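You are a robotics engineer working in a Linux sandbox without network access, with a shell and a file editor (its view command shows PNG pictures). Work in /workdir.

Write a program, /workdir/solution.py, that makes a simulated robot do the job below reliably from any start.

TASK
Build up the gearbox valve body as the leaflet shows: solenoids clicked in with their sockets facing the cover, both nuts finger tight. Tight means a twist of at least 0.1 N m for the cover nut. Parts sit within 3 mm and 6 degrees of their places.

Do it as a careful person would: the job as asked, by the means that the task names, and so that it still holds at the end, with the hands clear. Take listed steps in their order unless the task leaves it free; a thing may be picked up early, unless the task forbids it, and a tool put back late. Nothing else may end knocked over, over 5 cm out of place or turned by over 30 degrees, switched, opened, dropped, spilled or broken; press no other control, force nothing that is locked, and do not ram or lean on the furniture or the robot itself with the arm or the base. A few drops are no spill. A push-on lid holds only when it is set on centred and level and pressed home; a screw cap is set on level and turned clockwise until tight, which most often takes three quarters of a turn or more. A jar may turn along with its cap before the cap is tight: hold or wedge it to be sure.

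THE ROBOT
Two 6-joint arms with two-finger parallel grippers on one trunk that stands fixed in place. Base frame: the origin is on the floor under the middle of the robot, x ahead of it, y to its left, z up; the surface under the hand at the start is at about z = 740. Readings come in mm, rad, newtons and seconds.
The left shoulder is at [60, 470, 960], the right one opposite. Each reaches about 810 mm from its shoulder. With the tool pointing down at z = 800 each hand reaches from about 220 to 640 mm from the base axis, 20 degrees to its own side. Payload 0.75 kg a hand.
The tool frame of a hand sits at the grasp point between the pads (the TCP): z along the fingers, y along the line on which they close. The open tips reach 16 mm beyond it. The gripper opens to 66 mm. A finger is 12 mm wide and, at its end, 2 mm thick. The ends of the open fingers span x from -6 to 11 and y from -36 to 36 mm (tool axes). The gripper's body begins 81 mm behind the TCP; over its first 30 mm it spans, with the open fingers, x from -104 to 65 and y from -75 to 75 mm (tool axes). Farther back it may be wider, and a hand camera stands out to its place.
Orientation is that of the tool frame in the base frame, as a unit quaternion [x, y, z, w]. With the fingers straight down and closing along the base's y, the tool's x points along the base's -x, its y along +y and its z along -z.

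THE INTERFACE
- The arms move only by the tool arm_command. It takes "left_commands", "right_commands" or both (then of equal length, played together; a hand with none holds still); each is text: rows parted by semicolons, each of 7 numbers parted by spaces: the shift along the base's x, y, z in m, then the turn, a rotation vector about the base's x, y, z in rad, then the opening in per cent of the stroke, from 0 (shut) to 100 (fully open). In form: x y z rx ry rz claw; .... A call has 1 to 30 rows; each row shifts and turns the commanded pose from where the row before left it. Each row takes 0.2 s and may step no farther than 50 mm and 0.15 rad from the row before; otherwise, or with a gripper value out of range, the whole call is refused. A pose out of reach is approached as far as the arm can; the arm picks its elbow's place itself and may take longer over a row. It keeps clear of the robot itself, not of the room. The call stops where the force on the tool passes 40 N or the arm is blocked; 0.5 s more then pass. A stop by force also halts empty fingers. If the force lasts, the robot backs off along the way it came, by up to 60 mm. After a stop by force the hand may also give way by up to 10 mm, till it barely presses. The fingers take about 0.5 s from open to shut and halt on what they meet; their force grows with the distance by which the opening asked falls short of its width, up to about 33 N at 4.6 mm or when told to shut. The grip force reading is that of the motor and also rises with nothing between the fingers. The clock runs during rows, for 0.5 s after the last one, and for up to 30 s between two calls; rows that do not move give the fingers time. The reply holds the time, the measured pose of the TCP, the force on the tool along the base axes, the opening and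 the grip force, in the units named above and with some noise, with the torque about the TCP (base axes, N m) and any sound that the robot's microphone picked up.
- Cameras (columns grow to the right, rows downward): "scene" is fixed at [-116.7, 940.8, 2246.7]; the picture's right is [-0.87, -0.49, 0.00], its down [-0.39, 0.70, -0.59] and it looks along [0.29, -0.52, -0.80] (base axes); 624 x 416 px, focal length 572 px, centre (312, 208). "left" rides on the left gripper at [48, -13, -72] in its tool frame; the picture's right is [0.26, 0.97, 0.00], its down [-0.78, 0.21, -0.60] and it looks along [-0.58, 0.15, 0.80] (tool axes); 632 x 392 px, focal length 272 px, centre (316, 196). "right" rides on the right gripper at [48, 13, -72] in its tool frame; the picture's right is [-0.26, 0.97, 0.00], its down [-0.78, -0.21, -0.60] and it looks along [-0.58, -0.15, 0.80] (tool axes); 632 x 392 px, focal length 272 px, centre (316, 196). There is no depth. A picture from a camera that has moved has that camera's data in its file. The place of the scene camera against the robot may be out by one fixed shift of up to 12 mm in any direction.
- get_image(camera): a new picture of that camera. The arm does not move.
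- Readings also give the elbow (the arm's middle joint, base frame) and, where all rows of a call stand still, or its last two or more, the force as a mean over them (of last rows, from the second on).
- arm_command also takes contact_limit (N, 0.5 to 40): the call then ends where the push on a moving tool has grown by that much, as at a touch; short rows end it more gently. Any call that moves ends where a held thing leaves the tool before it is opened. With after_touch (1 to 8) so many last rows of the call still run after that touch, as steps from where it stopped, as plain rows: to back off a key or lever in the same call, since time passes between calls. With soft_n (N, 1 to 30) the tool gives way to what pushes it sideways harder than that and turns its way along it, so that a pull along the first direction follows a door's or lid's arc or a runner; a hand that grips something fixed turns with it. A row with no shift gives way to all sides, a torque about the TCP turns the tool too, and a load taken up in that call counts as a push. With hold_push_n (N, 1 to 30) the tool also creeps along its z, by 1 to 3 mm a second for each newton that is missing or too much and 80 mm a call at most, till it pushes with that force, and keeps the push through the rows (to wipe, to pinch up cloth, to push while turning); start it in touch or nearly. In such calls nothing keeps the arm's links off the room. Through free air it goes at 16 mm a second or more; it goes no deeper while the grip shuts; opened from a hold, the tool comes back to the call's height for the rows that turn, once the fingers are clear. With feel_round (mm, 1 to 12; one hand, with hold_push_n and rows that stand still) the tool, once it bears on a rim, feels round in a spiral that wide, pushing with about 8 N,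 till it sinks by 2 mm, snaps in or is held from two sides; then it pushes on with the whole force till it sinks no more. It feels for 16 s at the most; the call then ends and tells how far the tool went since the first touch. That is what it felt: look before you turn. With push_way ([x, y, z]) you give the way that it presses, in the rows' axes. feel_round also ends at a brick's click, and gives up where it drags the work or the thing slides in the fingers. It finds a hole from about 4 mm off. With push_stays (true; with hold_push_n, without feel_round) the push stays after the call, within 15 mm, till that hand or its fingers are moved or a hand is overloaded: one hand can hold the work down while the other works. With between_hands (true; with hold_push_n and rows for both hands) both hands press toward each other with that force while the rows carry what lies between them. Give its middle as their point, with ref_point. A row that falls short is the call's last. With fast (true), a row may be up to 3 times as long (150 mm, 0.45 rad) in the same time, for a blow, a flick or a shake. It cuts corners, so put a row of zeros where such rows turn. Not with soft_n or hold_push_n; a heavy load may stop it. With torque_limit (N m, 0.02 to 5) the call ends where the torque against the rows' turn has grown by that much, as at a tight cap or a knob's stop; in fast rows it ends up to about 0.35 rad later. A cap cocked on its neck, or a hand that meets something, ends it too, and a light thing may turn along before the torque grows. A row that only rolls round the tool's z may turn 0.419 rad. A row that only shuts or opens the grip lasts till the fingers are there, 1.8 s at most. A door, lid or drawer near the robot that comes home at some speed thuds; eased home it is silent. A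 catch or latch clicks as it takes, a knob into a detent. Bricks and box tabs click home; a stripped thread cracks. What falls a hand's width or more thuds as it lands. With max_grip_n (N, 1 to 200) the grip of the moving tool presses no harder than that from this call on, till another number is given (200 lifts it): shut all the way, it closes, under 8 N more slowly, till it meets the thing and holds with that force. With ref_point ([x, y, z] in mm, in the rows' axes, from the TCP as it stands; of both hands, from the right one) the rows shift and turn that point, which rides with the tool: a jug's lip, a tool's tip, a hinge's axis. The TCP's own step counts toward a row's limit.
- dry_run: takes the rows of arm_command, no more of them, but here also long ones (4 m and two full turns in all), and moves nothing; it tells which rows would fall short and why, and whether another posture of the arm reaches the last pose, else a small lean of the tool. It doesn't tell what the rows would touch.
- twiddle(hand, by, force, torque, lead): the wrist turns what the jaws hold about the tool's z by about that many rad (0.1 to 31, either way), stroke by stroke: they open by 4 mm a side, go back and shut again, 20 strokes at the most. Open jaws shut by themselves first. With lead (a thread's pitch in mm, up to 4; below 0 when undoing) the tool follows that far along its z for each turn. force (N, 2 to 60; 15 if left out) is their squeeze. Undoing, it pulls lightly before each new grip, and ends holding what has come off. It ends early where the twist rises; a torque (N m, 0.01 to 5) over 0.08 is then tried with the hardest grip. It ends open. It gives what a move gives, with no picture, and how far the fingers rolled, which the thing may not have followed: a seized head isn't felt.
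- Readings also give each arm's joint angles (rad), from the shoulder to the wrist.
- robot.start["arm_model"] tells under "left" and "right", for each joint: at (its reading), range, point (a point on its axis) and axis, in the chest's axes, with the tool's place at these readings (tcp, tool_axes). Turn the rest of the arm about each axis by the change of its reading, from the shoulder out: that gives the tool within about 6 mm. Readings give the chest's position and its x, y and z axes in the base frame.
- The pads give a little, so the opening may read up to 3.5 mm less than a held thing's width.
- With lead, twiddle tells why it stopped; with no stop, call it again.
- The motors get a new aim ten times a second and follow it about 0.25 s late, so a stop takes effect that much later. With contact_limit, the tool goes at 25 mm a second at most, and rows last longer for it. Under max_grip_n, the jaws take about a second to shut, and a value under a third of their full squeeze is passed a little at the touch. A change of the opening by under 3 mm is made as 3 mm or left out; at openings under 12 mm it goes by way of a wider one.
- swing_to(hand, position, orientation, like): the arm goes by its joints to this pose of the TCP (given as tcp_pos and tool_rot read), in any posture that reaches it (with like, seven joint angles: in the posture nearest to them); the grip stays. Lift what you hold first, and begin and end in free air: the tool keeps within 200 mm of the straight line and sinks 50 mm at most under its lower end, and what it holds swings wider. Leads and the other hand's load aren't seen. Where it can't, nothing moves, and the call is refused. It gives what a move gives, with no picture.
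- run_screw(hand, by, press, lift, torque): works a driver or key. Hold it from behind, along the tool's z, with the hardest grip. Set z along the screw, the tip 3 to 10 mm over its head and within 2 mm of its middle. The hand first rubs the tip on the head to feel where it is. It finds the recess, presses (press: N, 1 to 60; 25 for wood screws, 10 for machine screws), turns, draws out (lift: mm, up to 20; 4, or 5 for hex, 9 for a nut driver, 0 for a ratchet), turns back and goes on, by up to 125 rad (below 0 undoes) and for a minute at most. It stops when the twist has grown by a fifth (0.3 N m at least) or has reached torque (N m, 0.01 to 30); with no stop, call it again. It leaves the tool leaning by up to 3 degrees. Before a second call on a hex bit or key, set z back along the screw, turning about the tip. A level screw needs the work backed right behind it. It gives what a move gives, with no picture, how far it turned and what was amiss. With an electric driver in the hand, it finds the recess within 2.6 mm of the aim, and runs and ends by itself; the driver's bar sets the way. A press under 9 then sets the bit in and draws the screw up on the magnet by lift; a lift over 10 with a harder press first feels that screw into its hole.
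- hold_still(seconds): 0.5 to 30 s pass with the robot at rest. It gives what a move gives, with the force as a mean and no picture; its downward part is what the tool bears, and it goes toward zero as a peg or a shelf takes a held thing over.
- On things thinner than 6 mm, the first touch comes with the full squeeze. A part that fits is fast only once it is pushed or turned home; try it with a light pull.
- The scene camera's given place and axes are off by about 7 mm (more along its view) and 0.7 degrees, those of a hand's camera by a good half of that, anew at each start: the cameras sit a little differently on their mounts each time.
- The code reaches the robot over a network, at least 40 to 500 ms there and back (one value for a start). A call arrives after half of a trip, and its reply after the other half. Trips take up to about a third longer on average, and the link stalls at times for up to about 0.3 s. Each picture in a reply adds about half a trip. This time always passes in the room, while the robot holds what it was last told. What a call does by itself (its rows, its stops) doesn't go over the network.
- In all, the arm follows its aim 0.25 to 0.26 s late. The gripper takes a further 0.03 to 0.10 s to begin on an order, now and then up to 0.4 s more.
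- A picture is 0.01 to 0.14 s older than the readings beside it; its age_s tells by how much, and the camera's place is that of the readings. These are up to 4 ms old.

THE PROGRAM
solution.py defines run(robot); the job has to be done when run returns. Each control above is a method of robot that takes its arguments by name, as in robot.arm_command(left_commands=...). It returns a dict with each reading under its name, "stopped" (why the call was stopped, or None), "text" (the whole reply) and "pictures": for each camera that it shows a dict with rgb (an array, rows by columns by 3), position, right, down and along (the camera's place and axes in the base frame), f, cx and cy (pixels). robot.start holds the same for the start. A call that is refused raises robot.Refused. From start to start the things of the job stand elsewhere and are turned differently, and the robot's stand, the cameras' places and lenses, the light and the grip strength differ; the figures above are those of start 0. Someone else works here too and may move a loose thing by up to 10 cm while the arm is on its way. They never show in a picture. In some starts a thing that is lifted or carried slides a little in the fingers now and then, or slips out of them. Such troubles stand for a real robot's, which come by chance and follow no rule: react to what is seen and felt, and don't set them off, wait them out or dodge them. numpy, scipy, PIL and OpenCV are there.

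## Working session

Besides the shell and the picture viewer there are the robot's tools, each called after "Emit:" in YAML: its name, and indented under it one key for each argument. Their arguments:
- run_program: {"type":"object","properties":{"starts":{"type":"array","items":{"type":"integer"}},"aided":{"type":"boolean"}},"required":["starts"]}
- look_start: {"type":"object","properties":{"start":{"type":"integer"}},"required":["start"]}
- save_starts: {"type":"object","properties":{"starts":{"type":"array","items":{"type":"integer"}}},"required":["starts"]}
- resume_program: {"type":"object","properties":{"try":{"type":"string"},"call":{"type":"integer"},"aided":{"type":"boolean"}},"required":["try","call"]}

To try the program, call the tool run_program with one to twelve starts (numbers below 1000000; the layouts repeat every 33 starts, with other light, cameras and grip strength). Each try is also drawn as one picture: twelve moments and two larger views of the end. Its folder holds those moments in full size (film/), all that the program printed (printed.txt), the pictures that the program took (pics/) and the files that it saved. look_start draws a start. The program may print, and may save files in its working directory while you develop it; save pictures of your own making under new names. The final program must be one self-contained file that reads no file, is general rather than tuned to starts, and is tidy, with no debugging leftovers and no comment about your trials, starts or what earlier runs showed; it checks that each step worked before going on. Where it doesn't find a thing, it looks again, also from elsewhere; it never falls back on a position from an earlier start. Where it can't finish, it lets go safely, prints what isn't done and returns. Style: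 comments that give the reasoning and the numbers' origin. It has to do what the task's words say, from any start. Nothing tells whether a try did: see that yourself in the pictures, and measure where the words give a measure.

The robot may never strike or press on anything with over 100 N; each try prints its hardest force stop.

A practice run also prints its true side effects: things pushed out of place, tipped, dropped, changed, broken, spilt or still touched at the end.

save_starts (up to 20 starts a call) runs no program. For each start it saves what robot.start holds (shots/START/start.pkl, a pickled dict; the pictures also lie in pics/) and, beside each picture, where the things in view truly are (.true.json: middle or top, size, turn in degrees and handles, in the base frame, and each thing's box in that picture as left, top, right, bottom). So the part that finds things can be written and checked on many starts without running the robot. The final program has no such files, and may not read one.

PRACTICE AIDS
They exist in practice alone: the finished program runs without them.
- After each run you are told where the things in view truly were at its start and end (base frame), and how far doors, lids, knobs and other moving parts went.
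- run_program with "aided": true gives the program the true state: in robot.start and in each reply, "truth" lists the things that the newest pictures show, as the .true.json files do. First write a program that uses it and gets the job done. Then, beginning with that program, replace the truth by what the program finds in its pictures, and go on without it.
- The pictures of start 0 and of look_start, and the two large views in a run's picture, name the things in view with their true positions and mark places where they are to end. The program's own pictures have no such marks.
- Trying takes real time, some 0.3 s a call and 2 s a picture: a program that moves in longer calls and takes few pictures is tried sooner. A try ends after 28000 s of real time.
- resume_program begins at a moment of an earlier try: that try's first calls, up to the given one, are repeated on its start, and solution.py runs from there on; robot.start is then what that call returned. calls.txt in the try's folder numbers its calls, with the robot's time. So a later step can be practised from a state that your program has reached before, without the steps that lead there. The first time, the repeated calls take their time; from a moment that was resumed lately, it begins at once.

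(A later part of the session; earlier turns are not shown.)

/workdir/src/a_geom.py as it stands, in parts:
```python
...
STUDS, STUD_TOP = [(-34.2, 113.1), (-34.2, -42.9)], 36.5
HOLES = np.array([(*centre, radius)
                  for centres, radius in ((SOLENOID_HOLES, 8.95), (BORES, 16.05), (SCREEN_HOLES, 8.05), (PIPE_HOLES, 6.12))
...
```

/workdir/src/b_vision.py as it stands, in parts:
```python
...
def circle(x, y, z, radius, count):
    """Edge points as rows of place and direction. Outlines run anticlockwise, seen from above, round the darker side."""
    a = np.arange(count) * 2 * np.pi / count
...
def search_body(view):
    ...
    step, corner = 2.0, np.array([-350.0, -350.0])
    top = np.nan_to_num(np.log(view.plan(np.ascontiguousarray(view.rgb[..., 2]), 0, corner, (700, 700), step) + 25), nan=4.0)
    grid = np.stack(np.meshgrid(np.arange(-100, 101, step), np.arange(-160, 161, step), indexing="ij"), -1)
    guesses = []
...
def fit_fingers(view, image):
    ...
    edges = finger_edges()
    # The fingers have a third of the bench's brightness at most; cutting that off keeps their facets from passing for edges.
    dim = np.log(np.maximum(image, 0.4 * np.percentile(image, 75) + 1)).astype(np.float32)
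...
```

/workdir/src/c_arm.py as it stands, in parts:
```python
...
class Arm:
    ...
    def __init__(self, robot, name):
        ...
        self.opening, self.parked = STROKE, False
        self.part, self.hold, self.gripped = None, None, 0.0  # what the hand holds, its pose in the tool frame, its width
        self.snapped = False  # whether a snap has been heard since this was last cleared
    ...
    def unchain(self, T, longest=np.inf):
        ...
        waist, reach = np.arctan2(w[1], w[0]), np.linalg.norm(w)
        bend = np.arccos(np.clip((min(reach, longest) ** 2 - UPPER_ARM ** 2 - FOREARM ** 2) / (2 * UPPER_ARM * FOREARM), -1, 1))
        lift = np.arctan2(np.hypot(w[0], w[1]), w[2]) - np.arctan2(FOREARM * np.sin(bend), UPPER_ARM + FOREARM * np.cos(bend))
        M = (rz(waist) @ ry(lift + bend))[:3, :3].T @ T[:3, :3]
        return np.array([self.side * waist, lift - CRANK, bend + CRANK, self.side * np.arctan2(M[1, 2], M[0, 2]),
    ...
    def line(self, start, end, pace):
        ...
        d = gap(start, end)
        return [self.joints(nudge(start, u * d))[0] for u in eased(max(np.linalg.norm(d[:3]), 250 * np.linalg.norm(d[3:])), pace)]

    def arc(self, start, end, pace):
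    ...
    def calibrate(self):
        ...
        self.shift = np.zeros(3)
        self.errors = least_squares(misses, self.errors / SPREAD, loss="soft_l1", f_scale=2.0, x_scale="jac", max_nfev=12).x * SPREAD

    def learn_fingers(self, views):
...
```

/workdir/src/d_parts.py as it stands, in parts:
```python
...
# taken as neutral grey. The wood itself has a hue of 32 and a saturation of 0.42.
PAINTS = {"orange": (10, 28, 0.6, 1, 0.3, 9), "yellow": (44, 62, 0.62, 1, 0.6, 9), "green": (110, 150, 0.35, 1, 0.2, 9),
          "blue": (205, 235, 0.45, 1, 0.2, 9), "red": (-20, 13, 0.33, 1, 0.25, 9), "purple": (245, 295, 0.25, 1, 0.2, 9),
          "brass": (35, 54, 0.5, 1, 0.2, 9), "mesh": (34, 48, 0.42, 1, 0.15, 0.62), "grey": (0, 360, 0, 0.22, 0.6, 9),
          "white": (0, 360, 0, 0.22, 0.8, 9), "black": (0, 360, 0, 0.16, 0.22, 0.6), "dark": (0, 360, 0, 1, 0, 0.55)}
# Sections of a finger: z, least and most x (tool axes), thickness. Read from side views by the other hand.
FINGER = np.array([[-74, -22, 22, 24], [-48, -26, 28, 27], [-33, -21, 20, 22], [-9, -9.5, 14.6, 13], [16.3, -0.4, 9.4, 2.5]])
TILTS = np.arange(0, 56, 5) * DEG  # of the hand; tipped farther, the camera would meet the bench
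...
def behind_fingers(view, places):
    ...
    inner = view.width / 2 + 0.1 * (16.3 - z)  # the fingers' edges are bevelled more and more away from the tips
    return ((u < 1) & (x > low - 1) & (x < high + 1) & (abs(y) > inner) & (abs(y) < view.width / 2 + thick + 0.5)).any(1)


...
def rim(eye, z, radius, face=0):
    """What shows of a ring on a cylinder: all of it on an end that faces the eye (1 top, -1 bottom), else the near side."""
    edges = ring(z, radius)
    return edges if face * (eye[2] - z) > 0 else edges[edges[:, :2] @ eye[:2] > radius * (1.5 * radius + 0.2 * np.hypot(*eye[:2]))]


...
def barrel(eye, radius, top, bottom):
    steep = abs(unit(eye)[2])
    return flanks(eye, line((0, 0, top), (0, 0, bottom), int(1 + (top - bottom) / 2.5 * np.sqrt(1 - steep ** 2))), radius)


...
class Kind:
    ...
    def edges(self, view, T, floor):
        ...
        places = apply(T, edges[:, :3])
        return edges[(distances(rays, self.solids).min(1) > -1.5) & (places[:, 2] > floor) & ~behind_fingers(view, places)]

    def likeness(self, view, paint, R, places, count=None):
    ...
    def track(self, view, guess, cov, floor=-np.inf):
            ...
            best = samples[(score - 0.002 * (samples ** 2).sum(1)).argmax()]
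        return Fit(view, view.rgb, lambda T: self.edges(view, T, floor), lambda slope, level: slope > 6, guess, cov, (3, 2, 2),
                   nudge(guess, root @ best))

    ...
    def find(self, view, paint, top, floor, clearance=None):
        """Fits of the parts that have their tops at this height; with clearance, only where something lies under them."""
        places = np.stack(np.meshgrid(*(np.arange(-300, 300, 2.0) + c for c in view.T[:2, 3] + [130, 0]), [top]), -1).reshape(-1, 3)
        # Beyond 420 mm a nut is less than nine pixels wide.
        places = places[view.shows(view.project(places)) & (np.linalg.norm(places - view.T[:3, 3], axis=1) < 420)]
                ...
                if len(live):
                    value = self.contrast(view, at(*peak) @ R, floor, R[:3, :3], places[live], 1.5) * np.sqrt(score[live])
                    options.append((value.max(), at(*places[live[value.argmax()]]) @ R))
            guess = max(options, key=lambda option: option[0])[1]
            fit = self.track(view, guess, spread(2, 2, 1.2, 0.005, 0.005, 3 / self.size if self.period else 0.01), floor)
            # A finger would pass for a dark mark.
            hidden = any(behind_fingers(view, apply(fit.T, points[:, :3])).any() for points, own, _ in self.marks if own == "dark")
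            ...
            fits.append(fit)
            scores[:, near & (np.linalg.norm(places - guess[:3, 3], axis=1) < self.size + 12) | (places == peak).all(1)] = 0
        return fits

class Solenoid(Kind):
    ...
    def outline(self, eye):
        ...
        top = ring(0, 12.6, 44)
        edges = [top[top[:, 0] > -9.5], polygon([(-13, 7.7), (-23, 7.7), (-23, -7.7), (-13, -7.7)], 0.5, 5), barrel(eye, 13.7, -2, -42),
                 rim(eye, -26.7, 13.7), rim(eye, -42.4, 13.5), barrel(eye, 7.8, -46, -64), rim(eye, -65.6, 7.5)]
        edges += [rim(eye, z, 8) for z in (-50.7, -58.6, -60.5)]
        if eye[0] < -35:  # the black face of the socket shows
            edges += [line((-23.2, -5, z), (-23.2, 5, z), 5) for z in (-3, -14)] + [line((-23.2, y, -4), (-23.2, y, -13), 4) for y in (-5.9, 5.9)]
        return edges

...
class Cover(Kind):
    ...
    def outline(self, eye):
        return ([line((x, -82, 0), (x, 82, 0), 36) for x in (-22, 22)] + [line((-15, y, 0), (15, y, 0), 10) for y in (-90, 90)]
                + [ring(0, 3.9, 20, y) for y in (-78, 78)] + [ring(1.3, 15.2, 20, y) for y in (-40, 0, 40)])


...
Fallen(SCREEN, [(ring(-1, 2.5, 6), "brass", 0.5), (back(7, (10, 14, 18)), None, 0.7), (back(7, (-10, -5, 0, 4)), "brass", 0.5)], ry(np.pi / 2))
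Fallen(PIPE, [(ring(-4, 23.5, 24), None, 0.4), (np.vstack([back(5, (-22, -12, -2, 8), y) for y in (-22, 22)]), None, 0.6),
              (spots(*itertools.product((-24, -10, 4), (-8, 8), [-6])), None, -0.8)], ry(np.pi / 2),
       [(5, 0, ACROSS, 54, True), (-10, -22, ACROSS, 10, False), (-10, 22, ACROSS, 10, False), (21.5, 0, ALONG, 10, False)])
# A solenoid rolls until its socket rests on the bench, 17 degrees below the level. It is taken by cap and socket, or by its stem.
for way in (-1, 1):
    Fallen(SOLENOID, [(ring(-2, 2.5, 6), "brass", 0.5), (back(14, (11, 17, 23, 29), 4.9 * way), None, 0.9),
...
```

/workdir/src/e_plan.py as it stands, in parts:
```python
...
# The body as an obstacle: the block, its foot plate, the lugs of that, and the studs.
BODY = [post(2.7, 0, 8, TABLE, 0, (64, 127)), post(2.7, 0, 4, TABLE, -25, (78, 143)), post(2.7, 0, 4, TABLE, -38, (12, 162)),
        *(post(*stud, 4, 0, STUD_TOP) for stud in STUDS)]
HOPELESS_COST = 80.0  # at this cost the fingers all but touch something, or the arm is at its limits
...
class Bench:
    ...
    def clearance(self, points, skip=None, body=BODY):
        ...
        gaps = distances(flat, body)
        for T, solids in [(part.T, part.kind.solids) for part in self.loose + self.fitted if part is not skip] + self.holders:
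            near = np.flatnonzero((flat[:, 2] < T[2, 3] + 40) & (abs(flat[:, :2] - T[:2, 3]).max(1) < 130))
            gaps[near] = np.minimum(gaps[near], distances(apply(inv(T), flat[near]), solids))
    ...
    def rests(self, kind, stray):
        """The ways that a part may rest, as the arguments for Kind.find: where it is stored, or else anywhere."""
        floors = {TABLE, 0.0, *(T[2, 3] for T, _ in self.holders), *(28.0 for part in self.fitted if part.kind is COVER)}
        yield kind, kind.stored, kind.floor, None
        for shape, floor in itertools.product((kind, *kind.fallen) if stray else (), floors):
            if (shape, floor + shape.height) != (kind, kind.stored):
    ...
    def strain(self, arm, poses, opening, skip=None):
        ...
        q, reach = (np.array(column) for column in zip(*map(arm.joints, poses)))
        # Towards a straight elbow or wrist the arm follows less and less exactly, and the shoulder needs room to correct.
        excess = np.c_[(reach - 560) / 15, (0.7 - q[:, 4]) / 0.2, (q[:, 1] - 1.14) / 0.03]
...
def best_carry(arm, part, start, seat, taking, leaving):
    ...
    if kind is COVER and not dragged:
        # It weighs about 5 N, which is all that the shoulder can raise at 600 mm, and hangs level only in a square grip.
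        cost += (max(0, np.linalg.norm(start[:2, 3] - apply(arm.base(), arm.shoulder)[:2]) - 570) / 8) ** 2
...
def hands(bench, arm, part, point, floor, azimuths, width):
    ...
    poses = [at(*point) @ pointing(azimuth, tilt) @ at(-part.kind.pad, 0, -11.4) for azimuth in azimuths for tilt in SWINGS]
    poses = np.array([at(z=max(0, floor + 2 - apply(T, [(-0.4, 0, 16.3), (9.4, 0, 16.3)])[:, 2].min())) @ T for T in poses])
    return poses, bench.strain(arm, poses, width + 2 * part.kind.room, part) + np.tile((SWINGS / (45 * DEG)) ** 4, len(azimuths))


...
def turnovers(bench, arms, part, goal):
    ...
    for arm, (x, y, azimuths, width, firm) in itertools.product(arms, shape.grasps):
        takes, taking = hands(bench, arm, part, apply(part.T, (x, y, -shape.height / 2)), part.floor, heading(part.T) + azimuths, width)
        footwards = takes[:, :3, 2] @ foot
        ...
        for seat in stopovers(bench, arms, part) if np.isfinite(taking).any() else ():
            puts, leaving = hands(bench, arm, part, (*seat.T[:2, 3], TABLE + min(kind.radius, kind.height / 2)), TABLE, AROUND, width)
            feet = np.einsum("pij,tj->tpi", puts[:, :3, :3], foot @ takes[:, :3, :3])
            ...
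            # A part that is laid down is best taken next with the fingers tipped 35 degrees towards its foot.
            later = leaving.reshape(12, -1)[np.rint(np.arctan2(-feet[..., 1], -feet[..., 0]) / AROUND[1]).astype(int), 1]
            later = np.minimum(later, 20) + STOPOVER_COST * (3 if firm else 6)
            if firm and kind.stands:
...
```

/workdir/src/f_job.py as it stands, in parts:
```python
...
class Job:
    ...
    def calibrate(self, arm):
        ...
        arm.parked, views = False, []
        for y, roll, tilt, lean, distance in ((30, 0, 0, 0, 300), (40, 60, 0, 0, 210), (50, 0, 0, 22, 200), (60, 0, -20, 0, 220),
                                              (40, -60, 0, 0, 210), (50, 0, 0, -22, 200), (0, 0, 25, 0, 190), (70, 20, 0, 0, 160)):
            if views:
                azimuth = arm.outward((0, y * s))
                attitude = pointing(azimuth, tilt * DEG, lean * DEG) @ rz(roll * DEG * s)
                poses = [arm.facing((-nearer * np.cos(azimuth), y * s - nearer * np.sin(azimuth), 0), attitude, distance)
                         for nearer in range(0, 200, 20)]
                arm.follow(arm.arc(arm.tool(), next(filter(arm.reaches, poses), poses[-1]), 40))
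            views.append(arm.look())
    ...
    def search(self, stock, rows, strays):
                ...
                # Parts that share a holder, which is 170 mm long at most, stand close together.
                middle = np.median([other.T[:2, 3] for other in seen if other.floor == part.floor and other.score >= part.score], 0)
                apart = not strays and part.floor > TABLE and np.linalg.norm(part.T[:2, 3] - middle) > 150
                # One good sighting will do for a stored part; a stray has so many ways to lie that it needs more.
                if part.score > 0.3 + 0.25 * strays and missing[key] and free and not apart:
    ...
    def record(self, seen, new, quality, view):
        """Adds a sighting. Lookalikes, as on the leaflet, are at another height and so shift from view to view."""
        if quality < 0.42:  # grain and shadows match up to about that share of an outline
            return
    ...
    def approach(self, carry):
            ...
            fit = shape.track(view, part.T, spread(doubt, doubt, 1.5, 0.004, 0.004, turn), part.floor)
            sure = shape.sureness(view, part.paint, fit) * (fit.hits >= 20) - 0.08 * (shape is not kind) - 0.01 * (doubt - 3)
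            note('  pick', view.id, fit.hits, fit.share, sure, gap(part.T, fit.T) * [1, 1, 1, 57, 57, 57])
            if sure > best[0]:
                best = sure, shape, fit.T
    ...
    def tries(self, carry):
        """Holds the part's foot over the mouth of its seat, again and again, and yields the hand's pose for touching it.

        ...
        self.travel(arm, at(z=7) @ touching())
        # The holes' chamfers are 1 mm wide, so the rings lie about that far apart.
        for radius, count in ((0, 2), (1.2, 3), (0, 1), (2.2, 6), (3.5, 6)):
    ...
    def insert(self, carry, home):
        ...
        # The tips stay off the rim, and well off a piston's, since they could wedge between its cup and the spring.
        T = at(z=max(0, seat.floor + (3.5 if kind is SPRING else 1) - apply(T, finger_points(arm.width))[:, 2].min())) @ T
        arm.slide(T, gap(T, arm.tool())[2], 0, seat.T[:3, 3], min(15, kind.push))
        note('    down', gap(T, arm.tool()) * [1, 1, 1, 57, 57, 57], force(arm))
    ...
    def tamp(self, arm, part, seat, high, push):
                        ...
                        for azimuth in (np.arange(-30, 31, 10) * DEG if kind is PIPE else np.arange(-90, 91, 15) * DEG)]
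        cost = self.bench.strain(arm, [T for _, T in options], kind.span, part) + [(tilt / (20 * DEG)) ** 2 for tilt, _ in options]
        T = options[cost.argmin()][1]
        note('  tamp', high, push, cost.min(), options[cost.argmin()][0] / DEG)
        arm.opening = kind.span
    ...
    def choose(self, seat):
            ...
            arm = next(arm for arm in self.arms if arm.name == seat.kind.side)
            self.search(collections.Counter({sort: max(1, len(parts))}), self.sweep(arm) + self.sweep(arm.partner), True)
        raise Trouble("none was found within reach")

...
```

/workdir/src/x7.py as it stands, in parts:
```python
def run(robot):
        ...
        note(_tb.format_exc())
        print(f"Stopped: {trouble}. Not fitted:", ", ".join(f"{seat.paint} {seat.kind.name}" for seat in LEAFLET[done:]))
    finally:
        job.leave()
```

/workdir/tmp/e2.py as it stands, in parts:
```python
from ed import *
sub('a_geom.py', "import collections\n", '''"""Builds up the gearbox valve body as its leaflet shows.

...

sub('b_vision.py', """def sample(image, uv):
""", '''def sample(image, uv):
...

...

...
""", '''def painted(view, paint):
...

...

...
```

```bash
cd /workdir/tmp; python3 final.py; cp final_solution.py final_mid.py; cat > e3.py <<'E'
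from ed import *
import glob, os, io, tokenize
def brk(text):
    """text holds one | where the line is to break; the rest is aligned with the open bracket."""
    a, b = text.split('¦')
    hits = [(f, open(f).read()) for f in sorted(glob.glob('/workdir/src/[a-h]_*.py')) + ['/workdir/src/x7.py']]
    hits = [(f, s) for f, s in hits if a + ' ' + b in s]
    assert len(hits) == 1 and hits[0][1].count(a + ' ' + b) == 1, text
    f, s = hits[0]; i = s.index(a + ' ' + b) + len(a); stack = []
    row, col = s[:i].count('\n') + 1, i - s.rfind('\n', 0, i) - 1
    for t in tokenize.generate_tokens(io.StringIO(s).readline):
        if t.start >= (row, col): break
        if t.type == tokenize.OP and t.string in '([{': stack.append(t.end[1])
        if t.type == tokenize.OP and t.string in ')]}': stack.pop()
    assert stack, text
    open(f, 'w').write(s[:i] + '\n' + ' ' * stack[-1] + s[i + 1:])
sub('f_job.py', "The holes' chamfers are 1 mm wide, so", "The holes' rims are 1 mm wider than the parts, so")
sub('f_job.py', "grain and shadows match up to about that share of an outline", "clutter can match that much of an outline by chance")
span('a_geom.py', "HOLES = np.array(", "BODY_X", """HOLES = np.array([(*c, 8.95) for c in SOLENOID_HOLES] + [(*c, 16.05) for c in BORES]
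                 + [(*c, 8.05) for c in SCREEN_HOLES] + [(*c, 6.12) for c in PIPE_HOLES])
""")
sub('b_vision.py', "Outlines run anticlockwise, seen from above, round the darker side.", "Seen from above, outlines run anticlockwise round the dark side.")
sub('b_vision.py', """    top = np.nan_to_num(np.log(view.plan(np.ascontiguousarray(view.rgb[..., 2]), 0, corner, (700, 700), step) + 25), nan=4.0)
""", """    blue = view.plan(np.ascontiguousarray(view.rgb[..., 2]), 0, corner, (700, 700), step)
    top = np.nan_to_num(np.log(blue + 25), nan=4.0)
""")
sub('b_vision.py', "cutting that off keeps their facets from passing for edges.", "cutting that off hides their facets' edges.")
sub('c_arm.py', "  # what the hand holds, its pose in the tool frame, its width", "  # what the hand holds, its pose (tool frame), its width")
sub('c_arm.py', """        bend = np.arccos(np.clip((min(reach, longest) ** 2 - UPPER_ARM ** 2 - FOREARM ** 2) / (2 * UPPER_ARM * FOREARM), -1, 1))
        lift = np.arctan2(np.hypot(w[0], w[1]), w[2]) - np.arctan2(FOREARM * np.sin(bend), UPPER_ARM + FOREARM * np.cos(bend))
""", """        cosine = (min(reach, longest) ** 2 - UPPER_ARM ** 2 - FOREARM ** 2) / (2 * UPPER_ARM * FOREARM)
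        bend = np.arccos(np.clip(cosine, -1, 1))
        lift = (np.arctan2(np.hypot(w[0], w[1]), w[2])
                - np.arctan2(FOREARM * np.sin(bend), UPPER_ARM + FOREARM * np.cos(bend)))
""")
sub('c_arm.py', """        return [self.joints(nudge(start, u * d))[0] for u in eased(max(np.linalg.norm(d[:3]), 250 * np.linalg.norm(d[3:])), pace)]
""", """        length = max(np.linalg.norm(d[:3]), 250 * np.linalg.norm(d[3:]))
        return [self.joints(nudge(start, u * d))[0] for u in eased(length, pace)]
""")
sub('c_arm.py', """        self.errors = least_squares(misses, self.errors / SPREAD, loss="soft_l1", f_scale=2.0, x_scale="jac", max_nfev=12).x * SPREAD
""", """        best = least_squares(misses, self.errors / SPREAD, loss="soft_l1", f_scale=2.0, x_scale="jac", max_nfev=12)
        self.errors = best.x * SPREAD
""")
span('d_parts.py', 'PAINTS = {', '# Sections of a finger', '''PAINTS = {"orange": (10, 28, 0.6, 1, 0.3, 9), "yellow": (44, 62, 0.62, 1, 0.6, 9), "green": (110, 150, 0.35, 1, 0.2, 9),
          "blue": (205, 235, 0.45, 1, 0.2, 9), "red": (-20, 13, 0.33, 1, 0.25, 9),
          "purple": (245, 295, 0.25, 1, 0.2, 9), "brass": (35, 54, 0.5, 1, 0.2, 9),
          "mesh": (34, 48, 0.42, 1, 0.15, 0.62), "grey": (0, 360, 0, 0.22, 0.6, 9), "white": (0, 360, 0, 0.22, 0.8, 9),
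          "black": (0, 360, 0, 0.16, 0.22, 0.6), "dark": (0, 360, 0, 1, 0, 0.55)}
''')
sub('d_parts.py', """    return ((u < 1) & (x > low - 1) & (x < high + 1) & (abs(y) > inner) & (abs(y) < view.width / 2 + thick + 0.5)).any(1)
""", """    outer = view.width / 2 + thick + 0.5
    return ((u < 1) & (x > low - 1) & (x < high + 1) & (abs(y) > inner) & (abs(y) < outer)).any(1)
""")
sub('d_parts.py', "What shows of a ring on a cylinder: all of it on an end that faces the eye (1 top, -1 bottom), else the near side.", "What shows of a ring on a cylinder: all on an end (1 top, -1 bottom) that faces the eye, else the near side.")
sub('d_parts.py', """    return edges if face * (eye[2] - z) > 0 else edges[edges[:, :2] @ eye[:2] > radius * (1.5 * radius + 0.2 * np.hypot(*eye[:2]))]
""", """    near = edges[:, :2] @ eye[:2] > radius * (1.5 * radius + 0.2 * np.hypot(*eye[:2]))
    return edges if face * (eye[2] - z) > 0 else edges[near]
""")
sub('d_parts.py', """    steep = abs(unit(eye)[2])
    return flanks(eye, line((0, 0, top), (0, 0, bottom), int(1 + (top - bottom) / 2.5 * np.sqrt(1 - steep ** 2))), radius)
""", '''    """The silhouettes of an upright cylinder, with a point for each 2.5 mm that they seem long."""
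    count = int(1 + (top - bottom) / 2.5 * np.sqrt(1 - unit(eye)[2] ** 2))
    return flanks(eye, line((0, 0, top), (0, 0, bottom), count), radius)
''')
sub('d_parts.py', """        return edges[(distances(rays, self.solids).min(1) > -1.5) & (places[:, 2] > floor) & ~behind_fingers(view, places)]
""", """        free = distances(rays, self.solids).min(1) > -1.5
        return edges[free & (places[:, 2] > floor) & ~behind_fingers(view, places)]
""")
sub('d_parts.py', """lambda slope, level: slope > 6, guess, cov, (3, 2, 2),
                   nudge""", """lambda slope, level: slope > 6,
                   guess, cov, (3, 2, 2), nudge""")
sub('d_parts.py', "Fits of the parts that have their tops at this height; with clearance, only where something lies under them.", "Fits of the parts whose tops are at this height; with clearance, only where something lies under them.")
sub('d_parts.py', """        places = np.stack(np.meshgrid(*(np.arange(-300, 300, 2.0) + c for c in view.T[:2, 3] + [130, 0]), [top]), -1).reshape(-1, 3)
""", """        xs, ys = (np.arange(-300, 300, 2.0) + middle for middle in view.T[:2, 3] + [130, 0])
        places = np.stack(np.meshgrid(xs, ys, [top]), -1).reshape(-1, 3)
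""")
sub('d_parts.py', """ R[:3, :3], places[live], 1.5) * np.sqrt(score[live])
""", """ R[:3, :3], places[live], 1.5)
                    value *= np.sqrt(score[live])
""")
sub('d_parts.py', "                    value *= np.sqrt(score[live])\n", "                    value = value * np.sqrt(score[live])\n")
sub('d_parts.py', """            fit = self.track(view, guess, spread(2, 2, 1.2, 0.005, 0.005, 3 / self.size if self.period else 0.01), floor)
""", """            turn = 3 / self.size if self.period else 0.01
            fit = self.track(view, guess, spread(2, 2, 1.2, 0.005, 0.005, turn), floor)
""")
sub('d_parts.py', """            scores[:, near & (np.linalg.norm(places - guess[:3, 3], axis=1) < self.size + 12) | (places == peak).all(1)] = 0
""", """            covered = near & (np.linalg.norm(places - guess[:3, 3], axis=1) < self.size + 12)
            scores[:, covered | (places == peak).all(1)] = 0
""")
sub('d_parts.py', """0.5, 5), barrel(eye, 13.7, -2, -42),
                 rim(eye, -26.7, 13.7), rim(eye, -42.4, 13.5), barrel(eye, 7.8, -46, -64), rim""", """0.5, 5),
                 barrel(eye, 13.7, -2, -42), rim(eye, -26.7, 13.7), rim(eye, -42.4, 13.5),
                 barrel(eye, 7.8, -46, -64), rim""")
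sub('d_parts.py', " for z in (-3, -14)] + [line(", " for z in (-3, -14)]\n            edges += [line(")
sub('d_parts.py', """for x in (-22, 22)] + [line((-15, y, 0), (15, y, 0), 10) for y in (-90, 90)]
""", """for x in (-22, 22)]
                + [line((-15, y, 0), (15, y, 0), 10) for y in (-90, 90)]
""")
sub('d_parts.py', "17 degrees below the level. It is taken by cap and socket, or by its stem.", "17 degrees below the level.\n# It is taken by cap and socket, or by its stem.")
sub('d_parts.py', """[(ring(-4, 23.5, 24), None, 0.4), (np.vstack([back(5, (-22, -12, -2, 8), y) for y in (-22, 22)]), None, 0.6),""", """[(ring(-4, 23.5, 24), None, 0.4),
              (np.vstack([back(5, (-22, -12, -2, 8), y) for y in (-22, 22)]), None, 0.6),""")
sub('e_plan.py', """        for T, solids in [(part.T, part.kind.solids) for part in self.loose + self.fitted if part is not skip] + self.holders:
""", """        parts = [(part.T, part.kind.solids) for part in self.loose + self.fitted if part is not skip]
        for T, solids in parts + self.holders:
""")
sub('e_plan.py', """        floors = {TABLE, 0.0, *(T[2, 3] for T, _ in self.holders), *(28.0 for part in self.fitted if part.kind is COVER)}
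""", """        floors = {TABLE, 0.0, *(T[2, 3] for T, _ in self.holders),
                  *(COVER.height for part in self.fitted if part.kind is COVER)}
""")
sub('e_plan.py', "the arm follows less and less exactly, and the shoulder needs room to correct.", "the arm follows less exactly, and the shoulder needs room to correct.")
sub('e_plan.py', "It weighs about 5 N, which is all that the shoulder can raise at 600 mm, and hangs", "It weighs about 5 N, all that the shoulder can raise at 600 mm, and hangs")
sub('e_plan.py', """    poses = np.array([at(z=max(0, floor + 2 - apply(T, [(-0.4, 0, 16.3), (9.4, 0, 16.3)])[:, 2].min())) @ T for T in poses])
    return poses, bench.strain(arm, poses, width + 2 * part.kind.room, part) + np.tile((SWINGS / (45 * DEG)) ** 4, len(azimuths))
""", """    tips = [(-0.4, 0, 16.3), (9.4, 0, 16.3)]
    poses = np.array([at(z=max(0, floor + 2 - apply(T, tips)[:, 2].min())) @ T for T in poses])
    tilting = np.tile((SWINGS / (45 * DEG)) ** 4, len(azimuths))
    return poses, bench.strain(arm, poses, width + 2 * part.kind.room, part) + tilting
""")
sub('e_plan.py', """        takes, taking = hands(bench, arm, part, apply(part.T, (x, y, -shape.height / 2)), part.floor,""", """        point = apply(part.T, (x, y, -shape.height / 2))
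        takes, taking = hands(bench, arm, part, point, part.floor,""")
sub('e_plan.py', """            puts, leaving = hands(bench, arm, part, (*seat.T[:2, 3], TABLE + min(kind.radius, kind.height / 2)), TABLE,""", """            point = (*seat.T[:2, 3], TABLE + min(kind.radius, kind.height / 2))
            puts, leaving = hands(bench, arm, part, point, TABLE,""")
sub('e_plan.py', """            later = leaving.reshape(12, -1)[np.rint(np.arctan2(-feet[..., 1], -feet[..., 0]) / AROUND[1]).astype(int), 1]
""", """            headwards = np.rint(np.arctan2(-feet[..., 1], -feet[..., 0]) / AROUND[1]).astype(int)
            later = leaving.reshape(len(AROUND), -1)[headwards, 1]
""")
sub('f_job.py', """        for y, roll, tilt, lean, distance in ((30, 0, 0, 0, 300), (40, 60, 0, 0, 210), (50, 0, 0, 22, 200), (60, 0, -20, 0, 220),
                                              (40, -60, 0, 0, 210), (50, 0, 0, -22, 200), (0, 0, 25, 0, 190), (70, 20, 0, 0, 160)):
""", """        for y, roll, tilt, lean, distance in ((30, 0, 0, 0, 300), (40, 60, 0, 0, 210), (50, 0, 0, 22, 200),
                                              (60, 0, -20, 0, 220), (40, -60, 0, 0, 210), (50, 0, 0, -22, 200),
                                              (0, 0, 25, 0, 190), (70, 20, 0, 0, 160)):
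""")
sub('f_job.py', """                poses = [arm.facing((-nearer * np.cos(azimuth), y * s - nearer * np.sin(azimuth), 0), attitude, distance)
                         for nearer in range(0, 200, 20)]
""", """                points = [(-way * np.cos(azimuth), y * s - way * np.sin(azimuth), 0) for way in range(0, 200, 20)]
                poses = [arm.facing(point, attitude, distance) for point in points]
""")
sub('f_job.py', """                middle = np.median([other.T[:2, 3] for other in seen if other.floor == part.floor and other.score >= part.score], 0)
                apart = not strays and part.floor > TABLE and np.linalg.norm(part.T[:2, 3] - middle) > 150
""", """                surer = [other.T[:2, 3] for other in seen if other.floor == part.floor and other.score >= part.score]
                apart = not strays and part.floor > TABLE and np.linalg.norm(part.T[:2, 3] - np.median(surer, 0)) > 150
""")
sub('f_job.py', """ * (fit.hits >= 20) - 0.08 * (shape is not kind) - 0.01 * (doubt - 3)
""", """ * (fit.hits >= 20)
            sure -= 0.08 * (shape is not kind) + 0.01 * (doubt - 3)  # what was expected wins a close call
""")
sub('f_job.py', "Holds the part's foot over the mouth of its seat, again and again, and yields the hand's pose for touching it.", "Holds the part's foot over its seat's mouth, again and again, and yields the hand's pose for touching it.")
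sub('f_job.py', """        T = at(z=max(0, seat.floor + (3.5 if kind is SPRING else 1) - apply(T, finger_points(arm.width))[:, 2].min())) @ T
""", """        lowest = seat.floor + (3.5 if kind is SPRING else 1)
        T = at(z=max(0, lowest - apply(T, finger_points(arm.width))[:, 2].min())) @ T
""")
sub('f_job.py', """kind.span, part) + [(tilt / (20 * DEG)) ** 2 for tilt, _ in options]
""", """kind.span, part)
        cost += [(tilt / (20 * DEG)) ** 2 for tilt, _ in options]
""")
sub('f_job.py', """            self.search(collections.Counter({sort: max(1, len(parts))}), self.sweep(arm) + self.sweep(arm.partner), True)
""", """            stock = collections.Counter({sort: max(1, len(parts))})
            self.search(stock, self.sweep(arm) + self.sweep(arm.partner), True)
""")
sub('x7.py', """        print(f"Stopped: {trouble}. Not fitted:", ", ".join(f"{seat.paint} {seat.kind.name}" for seat in LEAFLET[done:]))
""", """        missing = ", ".join(f"{seat.paint} {seat.kind.name}" for seat in LEAFLET[done:])
        print(f"Stopped: {trouble}. Not fitted: {missing}.")
""")
for t in ["@ camera @ seen)¦for q, seen", "[-33, -21, 20, 22],¦[-9, -9.5", "24)[:, :3]¦for x, y, dx", ".any()¦for points, own, _", "11], :3],¦spots((-19, 12",
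          "rim(eye, -13.4, 6.9),¦rim(eye, -34.3", "range(-14, 15, 4), [-5]),¦*itertools.product((-2, 2), (-22", "rim(eye, 0, 7.1),¦rim(eye, -10.5",
          '"dark", 0.5),¦(back(15, (-2', "(-5, -1, 3)), None, 0.8),¦(ring(-8", "range(-14, 15, 4)), None, 0.7),¦(ring(-9", "(10, 14, 18)), None, 0.7),¦(back(7",
          "(-10, 22, ACROSS, 10, False),¦(21.5", "[26 * way], [-14]),¦*itertools", "(78, 143)),¦post(2.7", "for i in live])¦for points in", "grips(arm, part, goal))¦for arm in arms",
          "0, -11.4)¦for azimuth in", "hole.mouth)¦for hole in bench.holes", "(seat is not goal)¦for seat in seats", "toppling(slant, tipping),¦toppling(abs", "if part not in standing¦for carry in"]:
    brk(t)
sub('e_plan.py', "TABLE, -38, (12, 162)),\n        *(post", "TABLE, -38, (12, 162)), *(post")
E
python3 e3.py && python3 final.py; awk 'length>120 {print NR": "$0}' final_solution.py; cat > unused.py <<'E'
import ast,sys,re,builtins,symtable
src=open('/workdir/tmp/final_solution.py').read(); t=ast.parse(src)
# locals that are stored and never loaded
for f in ast.walk(t):
    if isinstance(f,ast.FunctionDef):
        st={n.id for n in ast.walk(f) if isinstance(n,ast.Name) and isinstance(n.ctx,ast.Store)}|{a.arg for a in f.args.args}
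        ld={n.id for n in ast.walk(f) if isinstance(n,ast.Name) and isinstance(n.ctx,ast.Load)}
        u=st-ld-{'_','self'}
        if u: print('unused local',f.name,u)
words=re.findall(r'[A-Za-z_]\w*',re.sub(r'""".*?"""|#[^\n]*','',src,flags=re.S))
import collections; c=collections.Counter(words)
for n in ast.walk(t):
    if isinstance(n,(ast.FunctionDef,ast.ClassDef)) and c[n.name]<2: print('unused def',n.name)
    if isinstance(n,ast.Name) and isinstance(n.ctx,ast.Store) and c[n.id]<2: print('unused name',n.id)
la={n.attr for n in ast.walk(t) if isinstance(n,ast.Attribute) and isinstance(n.ctx,ast.Load)}
print('attrs never read',{n.attr for n in ast.walk(t) if isinstance(n,ast.Attribute) and isinstance(n.ctx,ast.Store)}-la)
g={}; exec(compile(src,'s','exec'),g)
def walk(tb):
    for s in tb.get_symbols():
        if s.is_global() and s.is_referenced() and s.get_name() not in g and not hasattr(builtins,s.get_name()): print('undefined',tb.get_name(),s.get_name())
    for ch in tb.get_children(): walk(ch)
walk(symtable.symtable(src,'s','exec'))
print([w for w in ('open(','pickle','LOG','note(','robot.n','view.id','trial','start 0','debug') if w in src])
E
python3 unused.py
```

```text
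1834 lines; {120: 67, 130: 22, 140: 5, 150: 0}
1886 lines; {120: 0, 130: 0, 140: 0, 150: 0}
unused local outline {'eye'}
unused def run
attrs never read set()
undefined top i
undefined top c
undefined top x
undefined top y
undefined top r
undefined top hole
undefined top paint
undefined top bore
undefined top stud
[]
```

```bash
cd /workdir/tmp; cat > norm.py <<'E'
import ast,sys
t=ast.parse(open(sys.argv[1]).read())
for n in ast.walk(t):
    if isinstance(n,(ast.FunctionDef,ast.ClassDef,ast.Module)) and ast.get_docstring(n): n.body=n.body[1:]
print(ast.unparse(t))
E
diff <(python3 norm.py final_before.py) <(python3 norm.py final_solution.py) | grep -c '^>' ; python3 - <<'E'
import numpy as np, pickle, sys, time
sys.path.insert(0,'/workdir/tmp')
A,B={},{}
exec(open('final_before.py').read(),A); exec(open('final_solution.py').read(),B)
for k in ('HOLES','JOINT_LOW','JOINT_HIGH','HAND_POINTS','FINGER','BODY_LINES'): print(k,np.array_equal(A[k],B[k]),end=' ')
print(A['PAINTS']==B['PAINTS'], A['BODY']==B['BODY'], all(a.paint==b.paint and a.kind.name==b.kind.name and (a.T==b.T).all() and (a.mouth,a.floor)==(b.mouth,b.floor) for a,b in zip(A['LEAFLET'],B['LEAFLET'])), len(B['LEAFLET']))
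E
cat > replay.py <<'E'
"""Replays a logged run through a solution file and checks that it makes the very same calls."""
import sys,pickle,cv2,numpy as np,glob,json
from PIL import Image
run=sys.argv[2]; L=pickle.load(open(f'/workdir/runs/{run}/log.pkl','rb'))
calls=[e for e in L if e[0]=='call']
print(len(calls), len(glob.glob(f'/workdir/runs/{run}/pics/*')), sorted(glob.glob(f'/workdir/runs/{run}/pics/*'))[:8])
E
python3 replay.py x 035_start70
```

```text
101
HOLES True JOINT_LOW True JOINT_HIGH True HAND_POINTS True FINGER True BODY_LINES True True True True 18
882 268 ['/workdir/runs/035_start70/pics/000_left.json', '/workdir/runs/035_start70/pics/000_left.png', '/workdir/runs/035_start70/pics/000_right.json', '/workdir/runs/035_start70/pics/000_right.png', '/workdir/runs/035_start70/pics/000_scene.json', '/workdir/runs/035_start70/pics/000_scene.png', '/workdir/runs/035_start70/pics/005_left.json', '/workdir/runs/035_start70/pics/005_left.png']
```

Emit:
save_starts:
  starts: [69,70,74]

```text
shots/69: start.pkl, pics/000_scene.true.json, pics/000_right.true.json, pics/000_left.true.json
shots/70: start.pkl, pics/000_scene.true.json, pics/000_right.true.json, pics/000_left.true.json
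shots/74: start.pkl, pics/000_scene.true.json, pics/000_right.true.json, pics/000_left.true.json
```

```bash
cd /workdir/tmp; cat ../runs/035_start70/pics/005_left.json | head -c 400; cat > replay.py <<'E'
"""Replays a logged run through a solution file and checks that it makes the very same calls."""
import sys,pickle,numpy as np,json
from PIL import Image
run=sys.argv[2]; L=pickle.load(open(f'/workdir/runs/{run}/log.pkl','rb'))
calls=[e for e in L if e[0]=='call']; fs={e[1]:e[5] for e in L if e[0]=='view'}
class Diverged(BaseException): pass
def nums(v): return np.array([float(x) for x in v.replace(';',' ').split()]) if isinstance(v,str) and v[0] in '-0123456789' else v
class R:
    class Refused(Exception): pass
    start=pickle.load(open(f'/workdir/shots/{run.split("start")[1]}/start.pkl','rb')); n=0; worst=0
    def __getattr__(s,k):
        def call(**kw):
            _,n,name,args,reply=calls[s.n]; s.n+=1
            if name!=k or set(args)!=set(kw): print('DIVERGED',n,name,k); raise Diverged
            for a in kw:
                x,y=nums(kw[a]),nums(args[a])
                if isinstance(x,str): assert x==y
                elif np.shape(x)!=np.shape(y): print('DIVERGED rows',n); raise Diverged
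                else: s.worst=max(s.worst,np.abs(np.array(x)-y).max())
            reply=dict(reply)
            if k=='get_image':
                c=kw['camera']; j=json.load(open(f'/workdir/runs/{run}/pics/{n:03d}_{c}.json'))
                reply['pictures']={c:dict(rgb=np.array(Image.open(f'/workdir/runs/{run}/pics/{n:03d}_{c}.png').convert('RGB')),f=fs[n],cx=j['cx'],cy=j['cy'])}
            return reply
        return call
g={}; exec(open(sys.argv[1]).read(),g); r=R()
try: g['run'](r)
except Diverged: pass
print(run,r.n,'of',len(calls),'worst',r.worst)
E
export OMP_NUM_THREADS=1; (python3 replay.py final_solution.py 035_start70 & python3 replay.py final_solution.py 035_start74; wait); python3 replay.py final_solution.py 035_start69
```

```text
{"position": [388.0, 119.2, 1068.4], "right": [0.5123, 0.8588, 0.0013], "down": [0.6873, -0.4109, 0.599], "along": [0.5149, -0.306, -0.8008], "f": 271.8, "cx": 316.0, "cy": 196.0, "age_s": 0.053}DIVERGED rows 5
035_start70 5 of 882 worst 0
DIVERGED rows 5
035_start74 5 of 850 worst 0
DIVERGED rows 5
035_start69 5 of 820 worst 0
```

```bash
cd /workdir/tmp; ls ../runs/035_start70/pics | head -16 | tr '\n' ' '; head -8 ../runs/035_start70/calls.txt | cut -c1-150; python3 - <<'E'
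import pickle,numpy as np
L=pickle.load(open('/workdir/runs/035_start70/log.pkl','rb'))
for e in [e for e in L if e[0]=='call'][:6]: print(e[1],e[2],str(e[3])[:200])
E
```

```text
000_left.json 000_left.png 000_right.json 000_right.png 000_scene.json 000_scene.png 005_left.json 005_left.png 007_left.json 007_left.png 010_left.json 010_left.png 012_left.json 012_left.png 015_left.json 015_left.png 1 1.6 s swing_to
2 3.5 s swing_to
3 6.0 s swing_to
4 6.4 s get_image
5 9.7 s arm_command
6 10.0 s get_image
7 13.5 s arm_command
8 13.8 s get_image
1 swing_to {'hand': 'right', 'position': [319.9636857877862, -401.20064533028955, 1006.3459073985779], 'orientation': [-0.0002566958138053383, 0.9999502404798654, 0.001126193963161126, 0.009908701159890907]}
2 swing_to {'hand': 'left', 'position': [319.6617837283826, 400.0698405383335, 1006.3459073985779], 'orientation': [-0.0003566908364031158, 0.9999502098105328, -0.003963401756626474, 0.009151071960937366]}
3 swing_to {'hand': 'left', 'position': [433.4128781067487, 92.54273386121534, 1004.0756409855537], 'orientation': [0.3896752087477648, 0.9209032517663479, -0.0022087683396169074, 0.009249535986968637]}
4 get_image {'camera': 'left'}
5 arm_command {'left_commands': '0.003643 0.004181 -0.007945 0.009580 0.005538 -0.034778 100.000000;0.005469 0.003533 -0.006534 0.002118 0.000246 -0.070829 100.000000;0.007374 0.005112 -0.009038 0.002865 0.000561 -
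6 get_image {'camera': 'left'}
```

```bash
cd /workdir/tmp; python3 - <<'E'
s=open('replay.py').read()
s=s.replace("class Diverged","import glob\nP=iter(sorted((p for p in glob.glob(f'/workdir/runs/{run}/pics/*.png') if '/000_' not in p),key=lambda p:int(p.split('/')[-1].split('_')[0])))\nclass Diverged")
s=s.replace("j=json.load(open(f'/workdir/runs/{run}/pics/{n:03d}_{c}.json'))","p=next(P); assert c in p; j=json.load(open(p[:-3]+'json'))").replace("f'/workdir/runs/{run}/pics/{n:03d}_{c}.png'","p")
open('replay.py','w').write(s)
E
export OMP_NUM_THREADS=1; (python3 replay.py final_solution.py 035_start70 & python3 replay.py final_solution.py 035_start74; wait); python3 replay.py final_solution.py 035_start69
```

```text
The valve body is built up.
035_start74 850 of 850 worst 0
The valve body is built up.
035_start70 882 of 882 worst 0
Stopped: none was found within reach. Not fitted: brass nut.
035_start69 820 of 820 worst 0
```

```bash
cd /workdir; cp tmp/final_solution.py solution.py; grep -n -i -E "(#|\"\"\").*\b(start|starts|run|runs|tried|try|tries|earlier|practice|test)\b" solution.py | cut -c1-170; echo; sed -n '/^    def search/,/^    def seek/p' solution.py; sed -n '/^    def start_nut/,$p' solution.py
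```

```text
121:        """The image as seen from above, taken to lie at height z; rows run along x and columns along y."""
133:    """Edge points as rows of place and direction. Seen from above, outlines run anticlockwise round the dark side."""
235:    """Only the near half of a hole's rim is sharp: the far half runs into the lit chamfer."""
302:# Link lengths and joint ranges, from robot.start["arm_model"]. The upper arm is cranked by CRANK.
328:    """Fractions of a way, one for each row, that start and end gently and step about pace at the most."""
533:        """Moves T's height from start to end while a part in the hand runs in its hole through the point.
821:        # The first mark looks the same at any turn, so it can weed out places before turns are tried.
1168:# pads; first and last are turns that make no difference to the part, at the start and at the seat.
1173:    """The best carry from the pose start to the seat, given the costs of the grips at both ends."""
1716:        """Runs the nut down, five flats and so 1.04 mm of its M8 thread at a stroke."""

    def search(self, stock, rows, strays):
        """Looks along the rows until the stock (counts by kind and paint) is found, and returns the new parts.

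        Strays need not be in their holders; they may stand or lie anywhere on the bench.
        """
        bench, known, seen = self.bench, list(self.bench.loose), []
        for arm, places, tilt in rows:
            for view in filter(None, (self.view(arm, place, tilt) for place in places)):
                for kind, paint in stock:
                    for shape, top, floor, clearance in bench.rests(kind, strays):
                        for fit in shape.find(view, paint, top, floor, clearance):
                            self.record(seen, Part(shape, paint, fit.T, floor), fit.quality, view)
            bench.loose, missing = list(known), stock.copy()
            for part in sorted(seen, key=lambda part: -part.score):
                key = part.kind.upright, part.paint
                free = bench.clearance(apply(part.T, [(0, 0, -min(10, part.kind.height / 2))]))[0] > 3
                # Parts that share a holder, which is 170 mm long at most, stand close together.
                surer = [other.T[:2, 3] for other in seen if other.floor == part.floor and other.score >= part.score]
                apart = not strays and part.floor > TABLE and np.linalg.norm(part.T[:2, 3] - np.median(surer, 0)) > 150
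                # One good sighting will do for a stored part; a stray has so many ways to lie that it needs more.
                if part.score > 0.3 + 0.25 * strays and missing[key] and free and not apart:
                    missing[key] -= 1
                    part.stray = strays
                    bench.loose.append(part)
            if not +missing:
                break
        return bench.loose[len(known):]

    def record(self, seen, new, quality, view):
        """Adds a sighting. Lookalikes, as on the leaflet, are at another height and so shift from view to view."""
        if quality < 0.42:  # clutter can match that much of an outline by chance
            return
        part = next(filter(new.matches, seen), new)
        if part is new:
            seen.append(new)
        if part.view is not view:
            part.score += (quality - 0.3) / 3 ** sum(map(new.matches, self.bench.doubted))
        # The pose is taken from the clearest and nearest sighting.
        merit = quality ** 3 / np.linalg.norm(view.T[:3, 3] - new.T[:3, 3])
        if merit > part.merit:
            part.merit, part.T = merit, new.T
        part.view = view

    def seek(self, arm, part):
    def start_nut(self, carry):
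        """Turns the nut onto its stud until a light pull no longer lifts it."""
        arm, seat = carry.arm, carry.seat
        for touch in self.tries(carry):
            middle = arm.q[5]
            arm.follow(arm.line(at(z=4) @ touch, at(z=-4) @ touch, 4))
            if gap(touch, arm.tool())[2] > 1.8:  # it stands on the stud's end
                continue
            # About the nut's own axis, which may lie a little beside that of the wrist.
            turned = [touch @ arm.hold @ rz(-a) @ inv(arm.hold) for a in np.linspace(0, ROLL - arm.side * middle, 20)]
            arm.follow([arm.joints(at(z=-4) @ T)[0] for T in turned])
            arm.follow(arm.line(turned[-1], at(z=12) @ turned[-1], 4))
            if gap(turned[-1], arm.tool())[2] < 9 and arm.reply[arm.name + "_wrist_force"][2] < -8:
                break
            arm.roll(middle)
        arm.relax()
        arm.part, carry.part.T, carry.part.floor = None, at(*seat.T[:2, 3], seat.mouth + NUT.height - 0.5), seat.floor

    def tighten(self, carry):
        """Runs the nut down, five flats and so 1.04 mm of its M8 thread at a stroke."""
        arm, part, seat = carry.arm, carry.part, carry.seat
        tight = False
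        for _ in range(16):
            T = arm.tipped(at(*seat.T[:2, 3], part.T[2, 3]) @ carry.last @ inv(carry.hold), seat.T[:3, 3])
            here, T = (T @ rz(roll - arm.side * arm.joints(T)[0][5]) for roll in (arm.side * arm.q[5], -ROLL))
            arm.grip(28)
            arm.move(at(z=7) @ here, 7)
            arm.sync()
            arm.roll(-ROLL * arm.side)
            arm.follow(arm.line(at(z=7) @ T, T, 4))
            arm.settle(T, (0, 0, 11), 1.3, 1.8)
            arm.grip(0)
            if gap(T, arm.tool())[2] > 3.5:  # the pads would ride off its top
                continue
            tight = self.twist(arm)
            if tight:
                break
            part.T = at(*seat.T[:2, 3], max(part.T[2, 3] - 1.04, seat.T[2, 3] + 0.5))
        arm.grip(28)
        arm.move(at(z=35) @ arm.tool(), 8)
        arm.roll(0.0)
        T = self.inspect(arm, seat)
        if not tight or T is None or gap(seat.T, T)[2] > 2.5:
            raise Trouble("it has not come down tight")

    @staticmethod
    def twist(arm):
        """Turns the nut through one stroke. Returns whether it has come tight on the way."""
        free = arm.width
        while arm.side * arm.q[5] < ROLL - 0.1:
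            # Half as much again as the 0.1 N m asked for.
            if arm.roll(ROLL * arm.side, 0.18, torque_limit=0.15) or "torque" not in (arm.reply["stopped"] or ""):
                break
            # A stop takes the twist off again, so it is put back and measured; the wrist's friction makes up
            # 0.04 N m of the reading at most. Towards 0.3 N m the nut's corners prise the pads apart by a millimetre.
            arm.roll(arm.q[5] + 0.22 * arm.side, 0.06)
            if arm.reply[arm.name + "_moment"][2] + 0.1 * np.clip(arm.width - free, 0, 0.6) > 0.19:
                return True
        return False

    # -- the steps of the job

    def place(self, carry, home):
        """Lets go of the part at the carry's seat; home tells whether it is to stay there."""
        if carry.dragged:
            self.drag(carry)
        elif carry.seat.flat:
            self.set_down(carry)
        elif carry.part.kind is NUT:
            self.start_nut(carry)
        else:
            self.insert(carry, home)

    def recover(self, carry):
        """After a mishap, puts back what is still in the hand, or else finds out where the part has got to."""
        arm, part, seat = carry.arm, carry.part, carry.seat
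        start = Seat(part.kind, part.paint, part.T, part.floor)
        self.bench.shunned.append(start.T @ carry.first @ inv(carry.hold))
        if arm.part:
            self.bench.shunned.append(seat.T @ carry.last @ inv(carry.hold))
            with contextlib.suppress(Trouble):
                return self.place(carry._replace(seat=start, last=carry.first), False)
            self.let_down(arm)
        for place, turn in ((seat, carry.last), (start, carry.first)):
            if not place.flat:  # it may have stayed in a hole at either end, and may stand out of it
                arm.opening = min(STROKE, carry.width + 24)
                with contextlib.suppress(Trouble):
                    self.travel(arm, at(z=part.kind.depth + 40) @ place.T @ turn @ inv(carry.hold))
                T = self.inspect(arm, place, True)
                if T is not None:
                    part.kind, part.T, part.floor = place.kind, T, place.floor
                    return None
        return self.seek(arm, part)

    def let_down(self, arm):
        """Lowers what the hand holds until it touches something, and lets go."""
        if arm.part:
            lowest = apply(arm.tool() @ arm.hold, arm.part.kind.points)[:, 2].min()
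            arm.move(at(z=TABLE - lowest) @ arm.tool(), 5, contact_limit=12)
            arm.part = None
            arm.grip(min(STROKE, arm.width + 12))

    def choose(self, seat):
        """The next carry for the seat. A part that is on its way comes first and a fallen one last."""
        bench, sort = self.bench, (seat.kind, seat.paint)
        for _ in range(3):
            parts = [part for part in bench.loose if (part.kind.upright, part.paint) == sort]
            standing = [part for part in parts if part.kind is seat.kind]
            for some in filter(None, ([part for part in standing if part.stops], standing)):
                carry = plan(bench, self.arms, some, seat)
                if carry.cost < HOPELESS_COST:
                    return carry
            carry = cheapest(carry for part in parts if part not in standing
                             for carry in turnovers(bench, self.arms, part, seat))
            if carry and carry.cost < HOPELESS_COST:
                return carry
            # What is out of reach may have been a false sighting.
            bench.doubted += parts
            bench.loose = [part for part in bench.loose if part not in parts]
            arm = next(arm for arm in self.arms if arm.name == seat.kind.side)
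            stock = collections.Counter({sort: max(1, len(parts))})
            self.search(stock, self.sweep(arm) + self.sweep(arm.partner), True)
        raise Trouble("none was found within reach")

    def fit(self, seat):
        """Takes a part of the right sort to the seat, by way of stopovers where needed, and makes it fast there."""
        resume = False
        for _ in range(16):
            if not resume:
                carry = self.choose(seat)
            arm, part = carry.arm, carry.part
            try:
                if not resume:
                    if not self.approach(carry):
                        continue
                    self.pick(carry)
                    arm.snapped, standing = False, part.kind is seat.kind
                    self.place(carry, carry.seat is seat)
                    part.stops += standing
                if carry.seat is seat:
                    (self.tighten if seat.kind is NUT else self.finish)(carry)
                    self.bench.loose.remove(part)
                    self.bench.fitted.append(part)
                    return
                if part.kind is not seat.kind:
                    self.seek(arm, part)
            except (Trouble, self.robot.Refused):
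                self.recover(carry)
                # A part that is in its seat is finished from there; if that fails too, it is taken out again.
                resume = part in self.bench.loose and seat.holds(part) and (seat.kind is NUT or not resume)
        raise Trouble("too many tries have failed")

    def prepare(self):
        """Calibrates each arm and finds the parts on its side."""
        for arm in self.arms[::-1]:
            arm.swing(arm.rest)
            arm.parked = True
        for arm in self.arms:
            arm.errors[12:] = self.arms[0].errors[12:]  # the second arm begins with where the first has found the body
            self.calibrate(arm)
            stock = collections.Counter((seat.kind, seat.paint) for seat in LEAFLET if seat.kind.side == arm.name)
            held = [part for part in self.search(stock, self.sweep(arm), False) if part.floor > TABLE]
            if held:
                self.bench.add_holder(held)
            self.park(arm)

    def leave(self):
        """Puts down what is still held, takes the hands off the work and brings them back to where they began."""
        arms = sorted(self.arms, key=lambda arm: arm.parked)
        for step, arm in itertools.product((self.let_down, self.park, Arm.go_home), arms):
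            with contextlib.suppress(Trouble, self.robot.Refused):
                step(arm)


def run(robot):
    """Fits the parts in the leaflet's order, each checked before the next, and ends with the hands clear."""
    job, done = Job(robot), 0
    try:
        job.prepare()
        for seat in LEAFLET:
            job.fit(seat)
            done += 1
        print("The valve body is built up.")
    except (Trouble, robot.Refused) as trouble:
        # Going on would break the leaflet's order, and the cover would shut a missing part out.
        missing = ", ".join(f"{seat.paint} {seat.kind.name}" for seat in LEAFLET[done:])
        print(f"Stopped: {trouble}. Not fitted: {missing}.")
    finally:
        job.leave()
```

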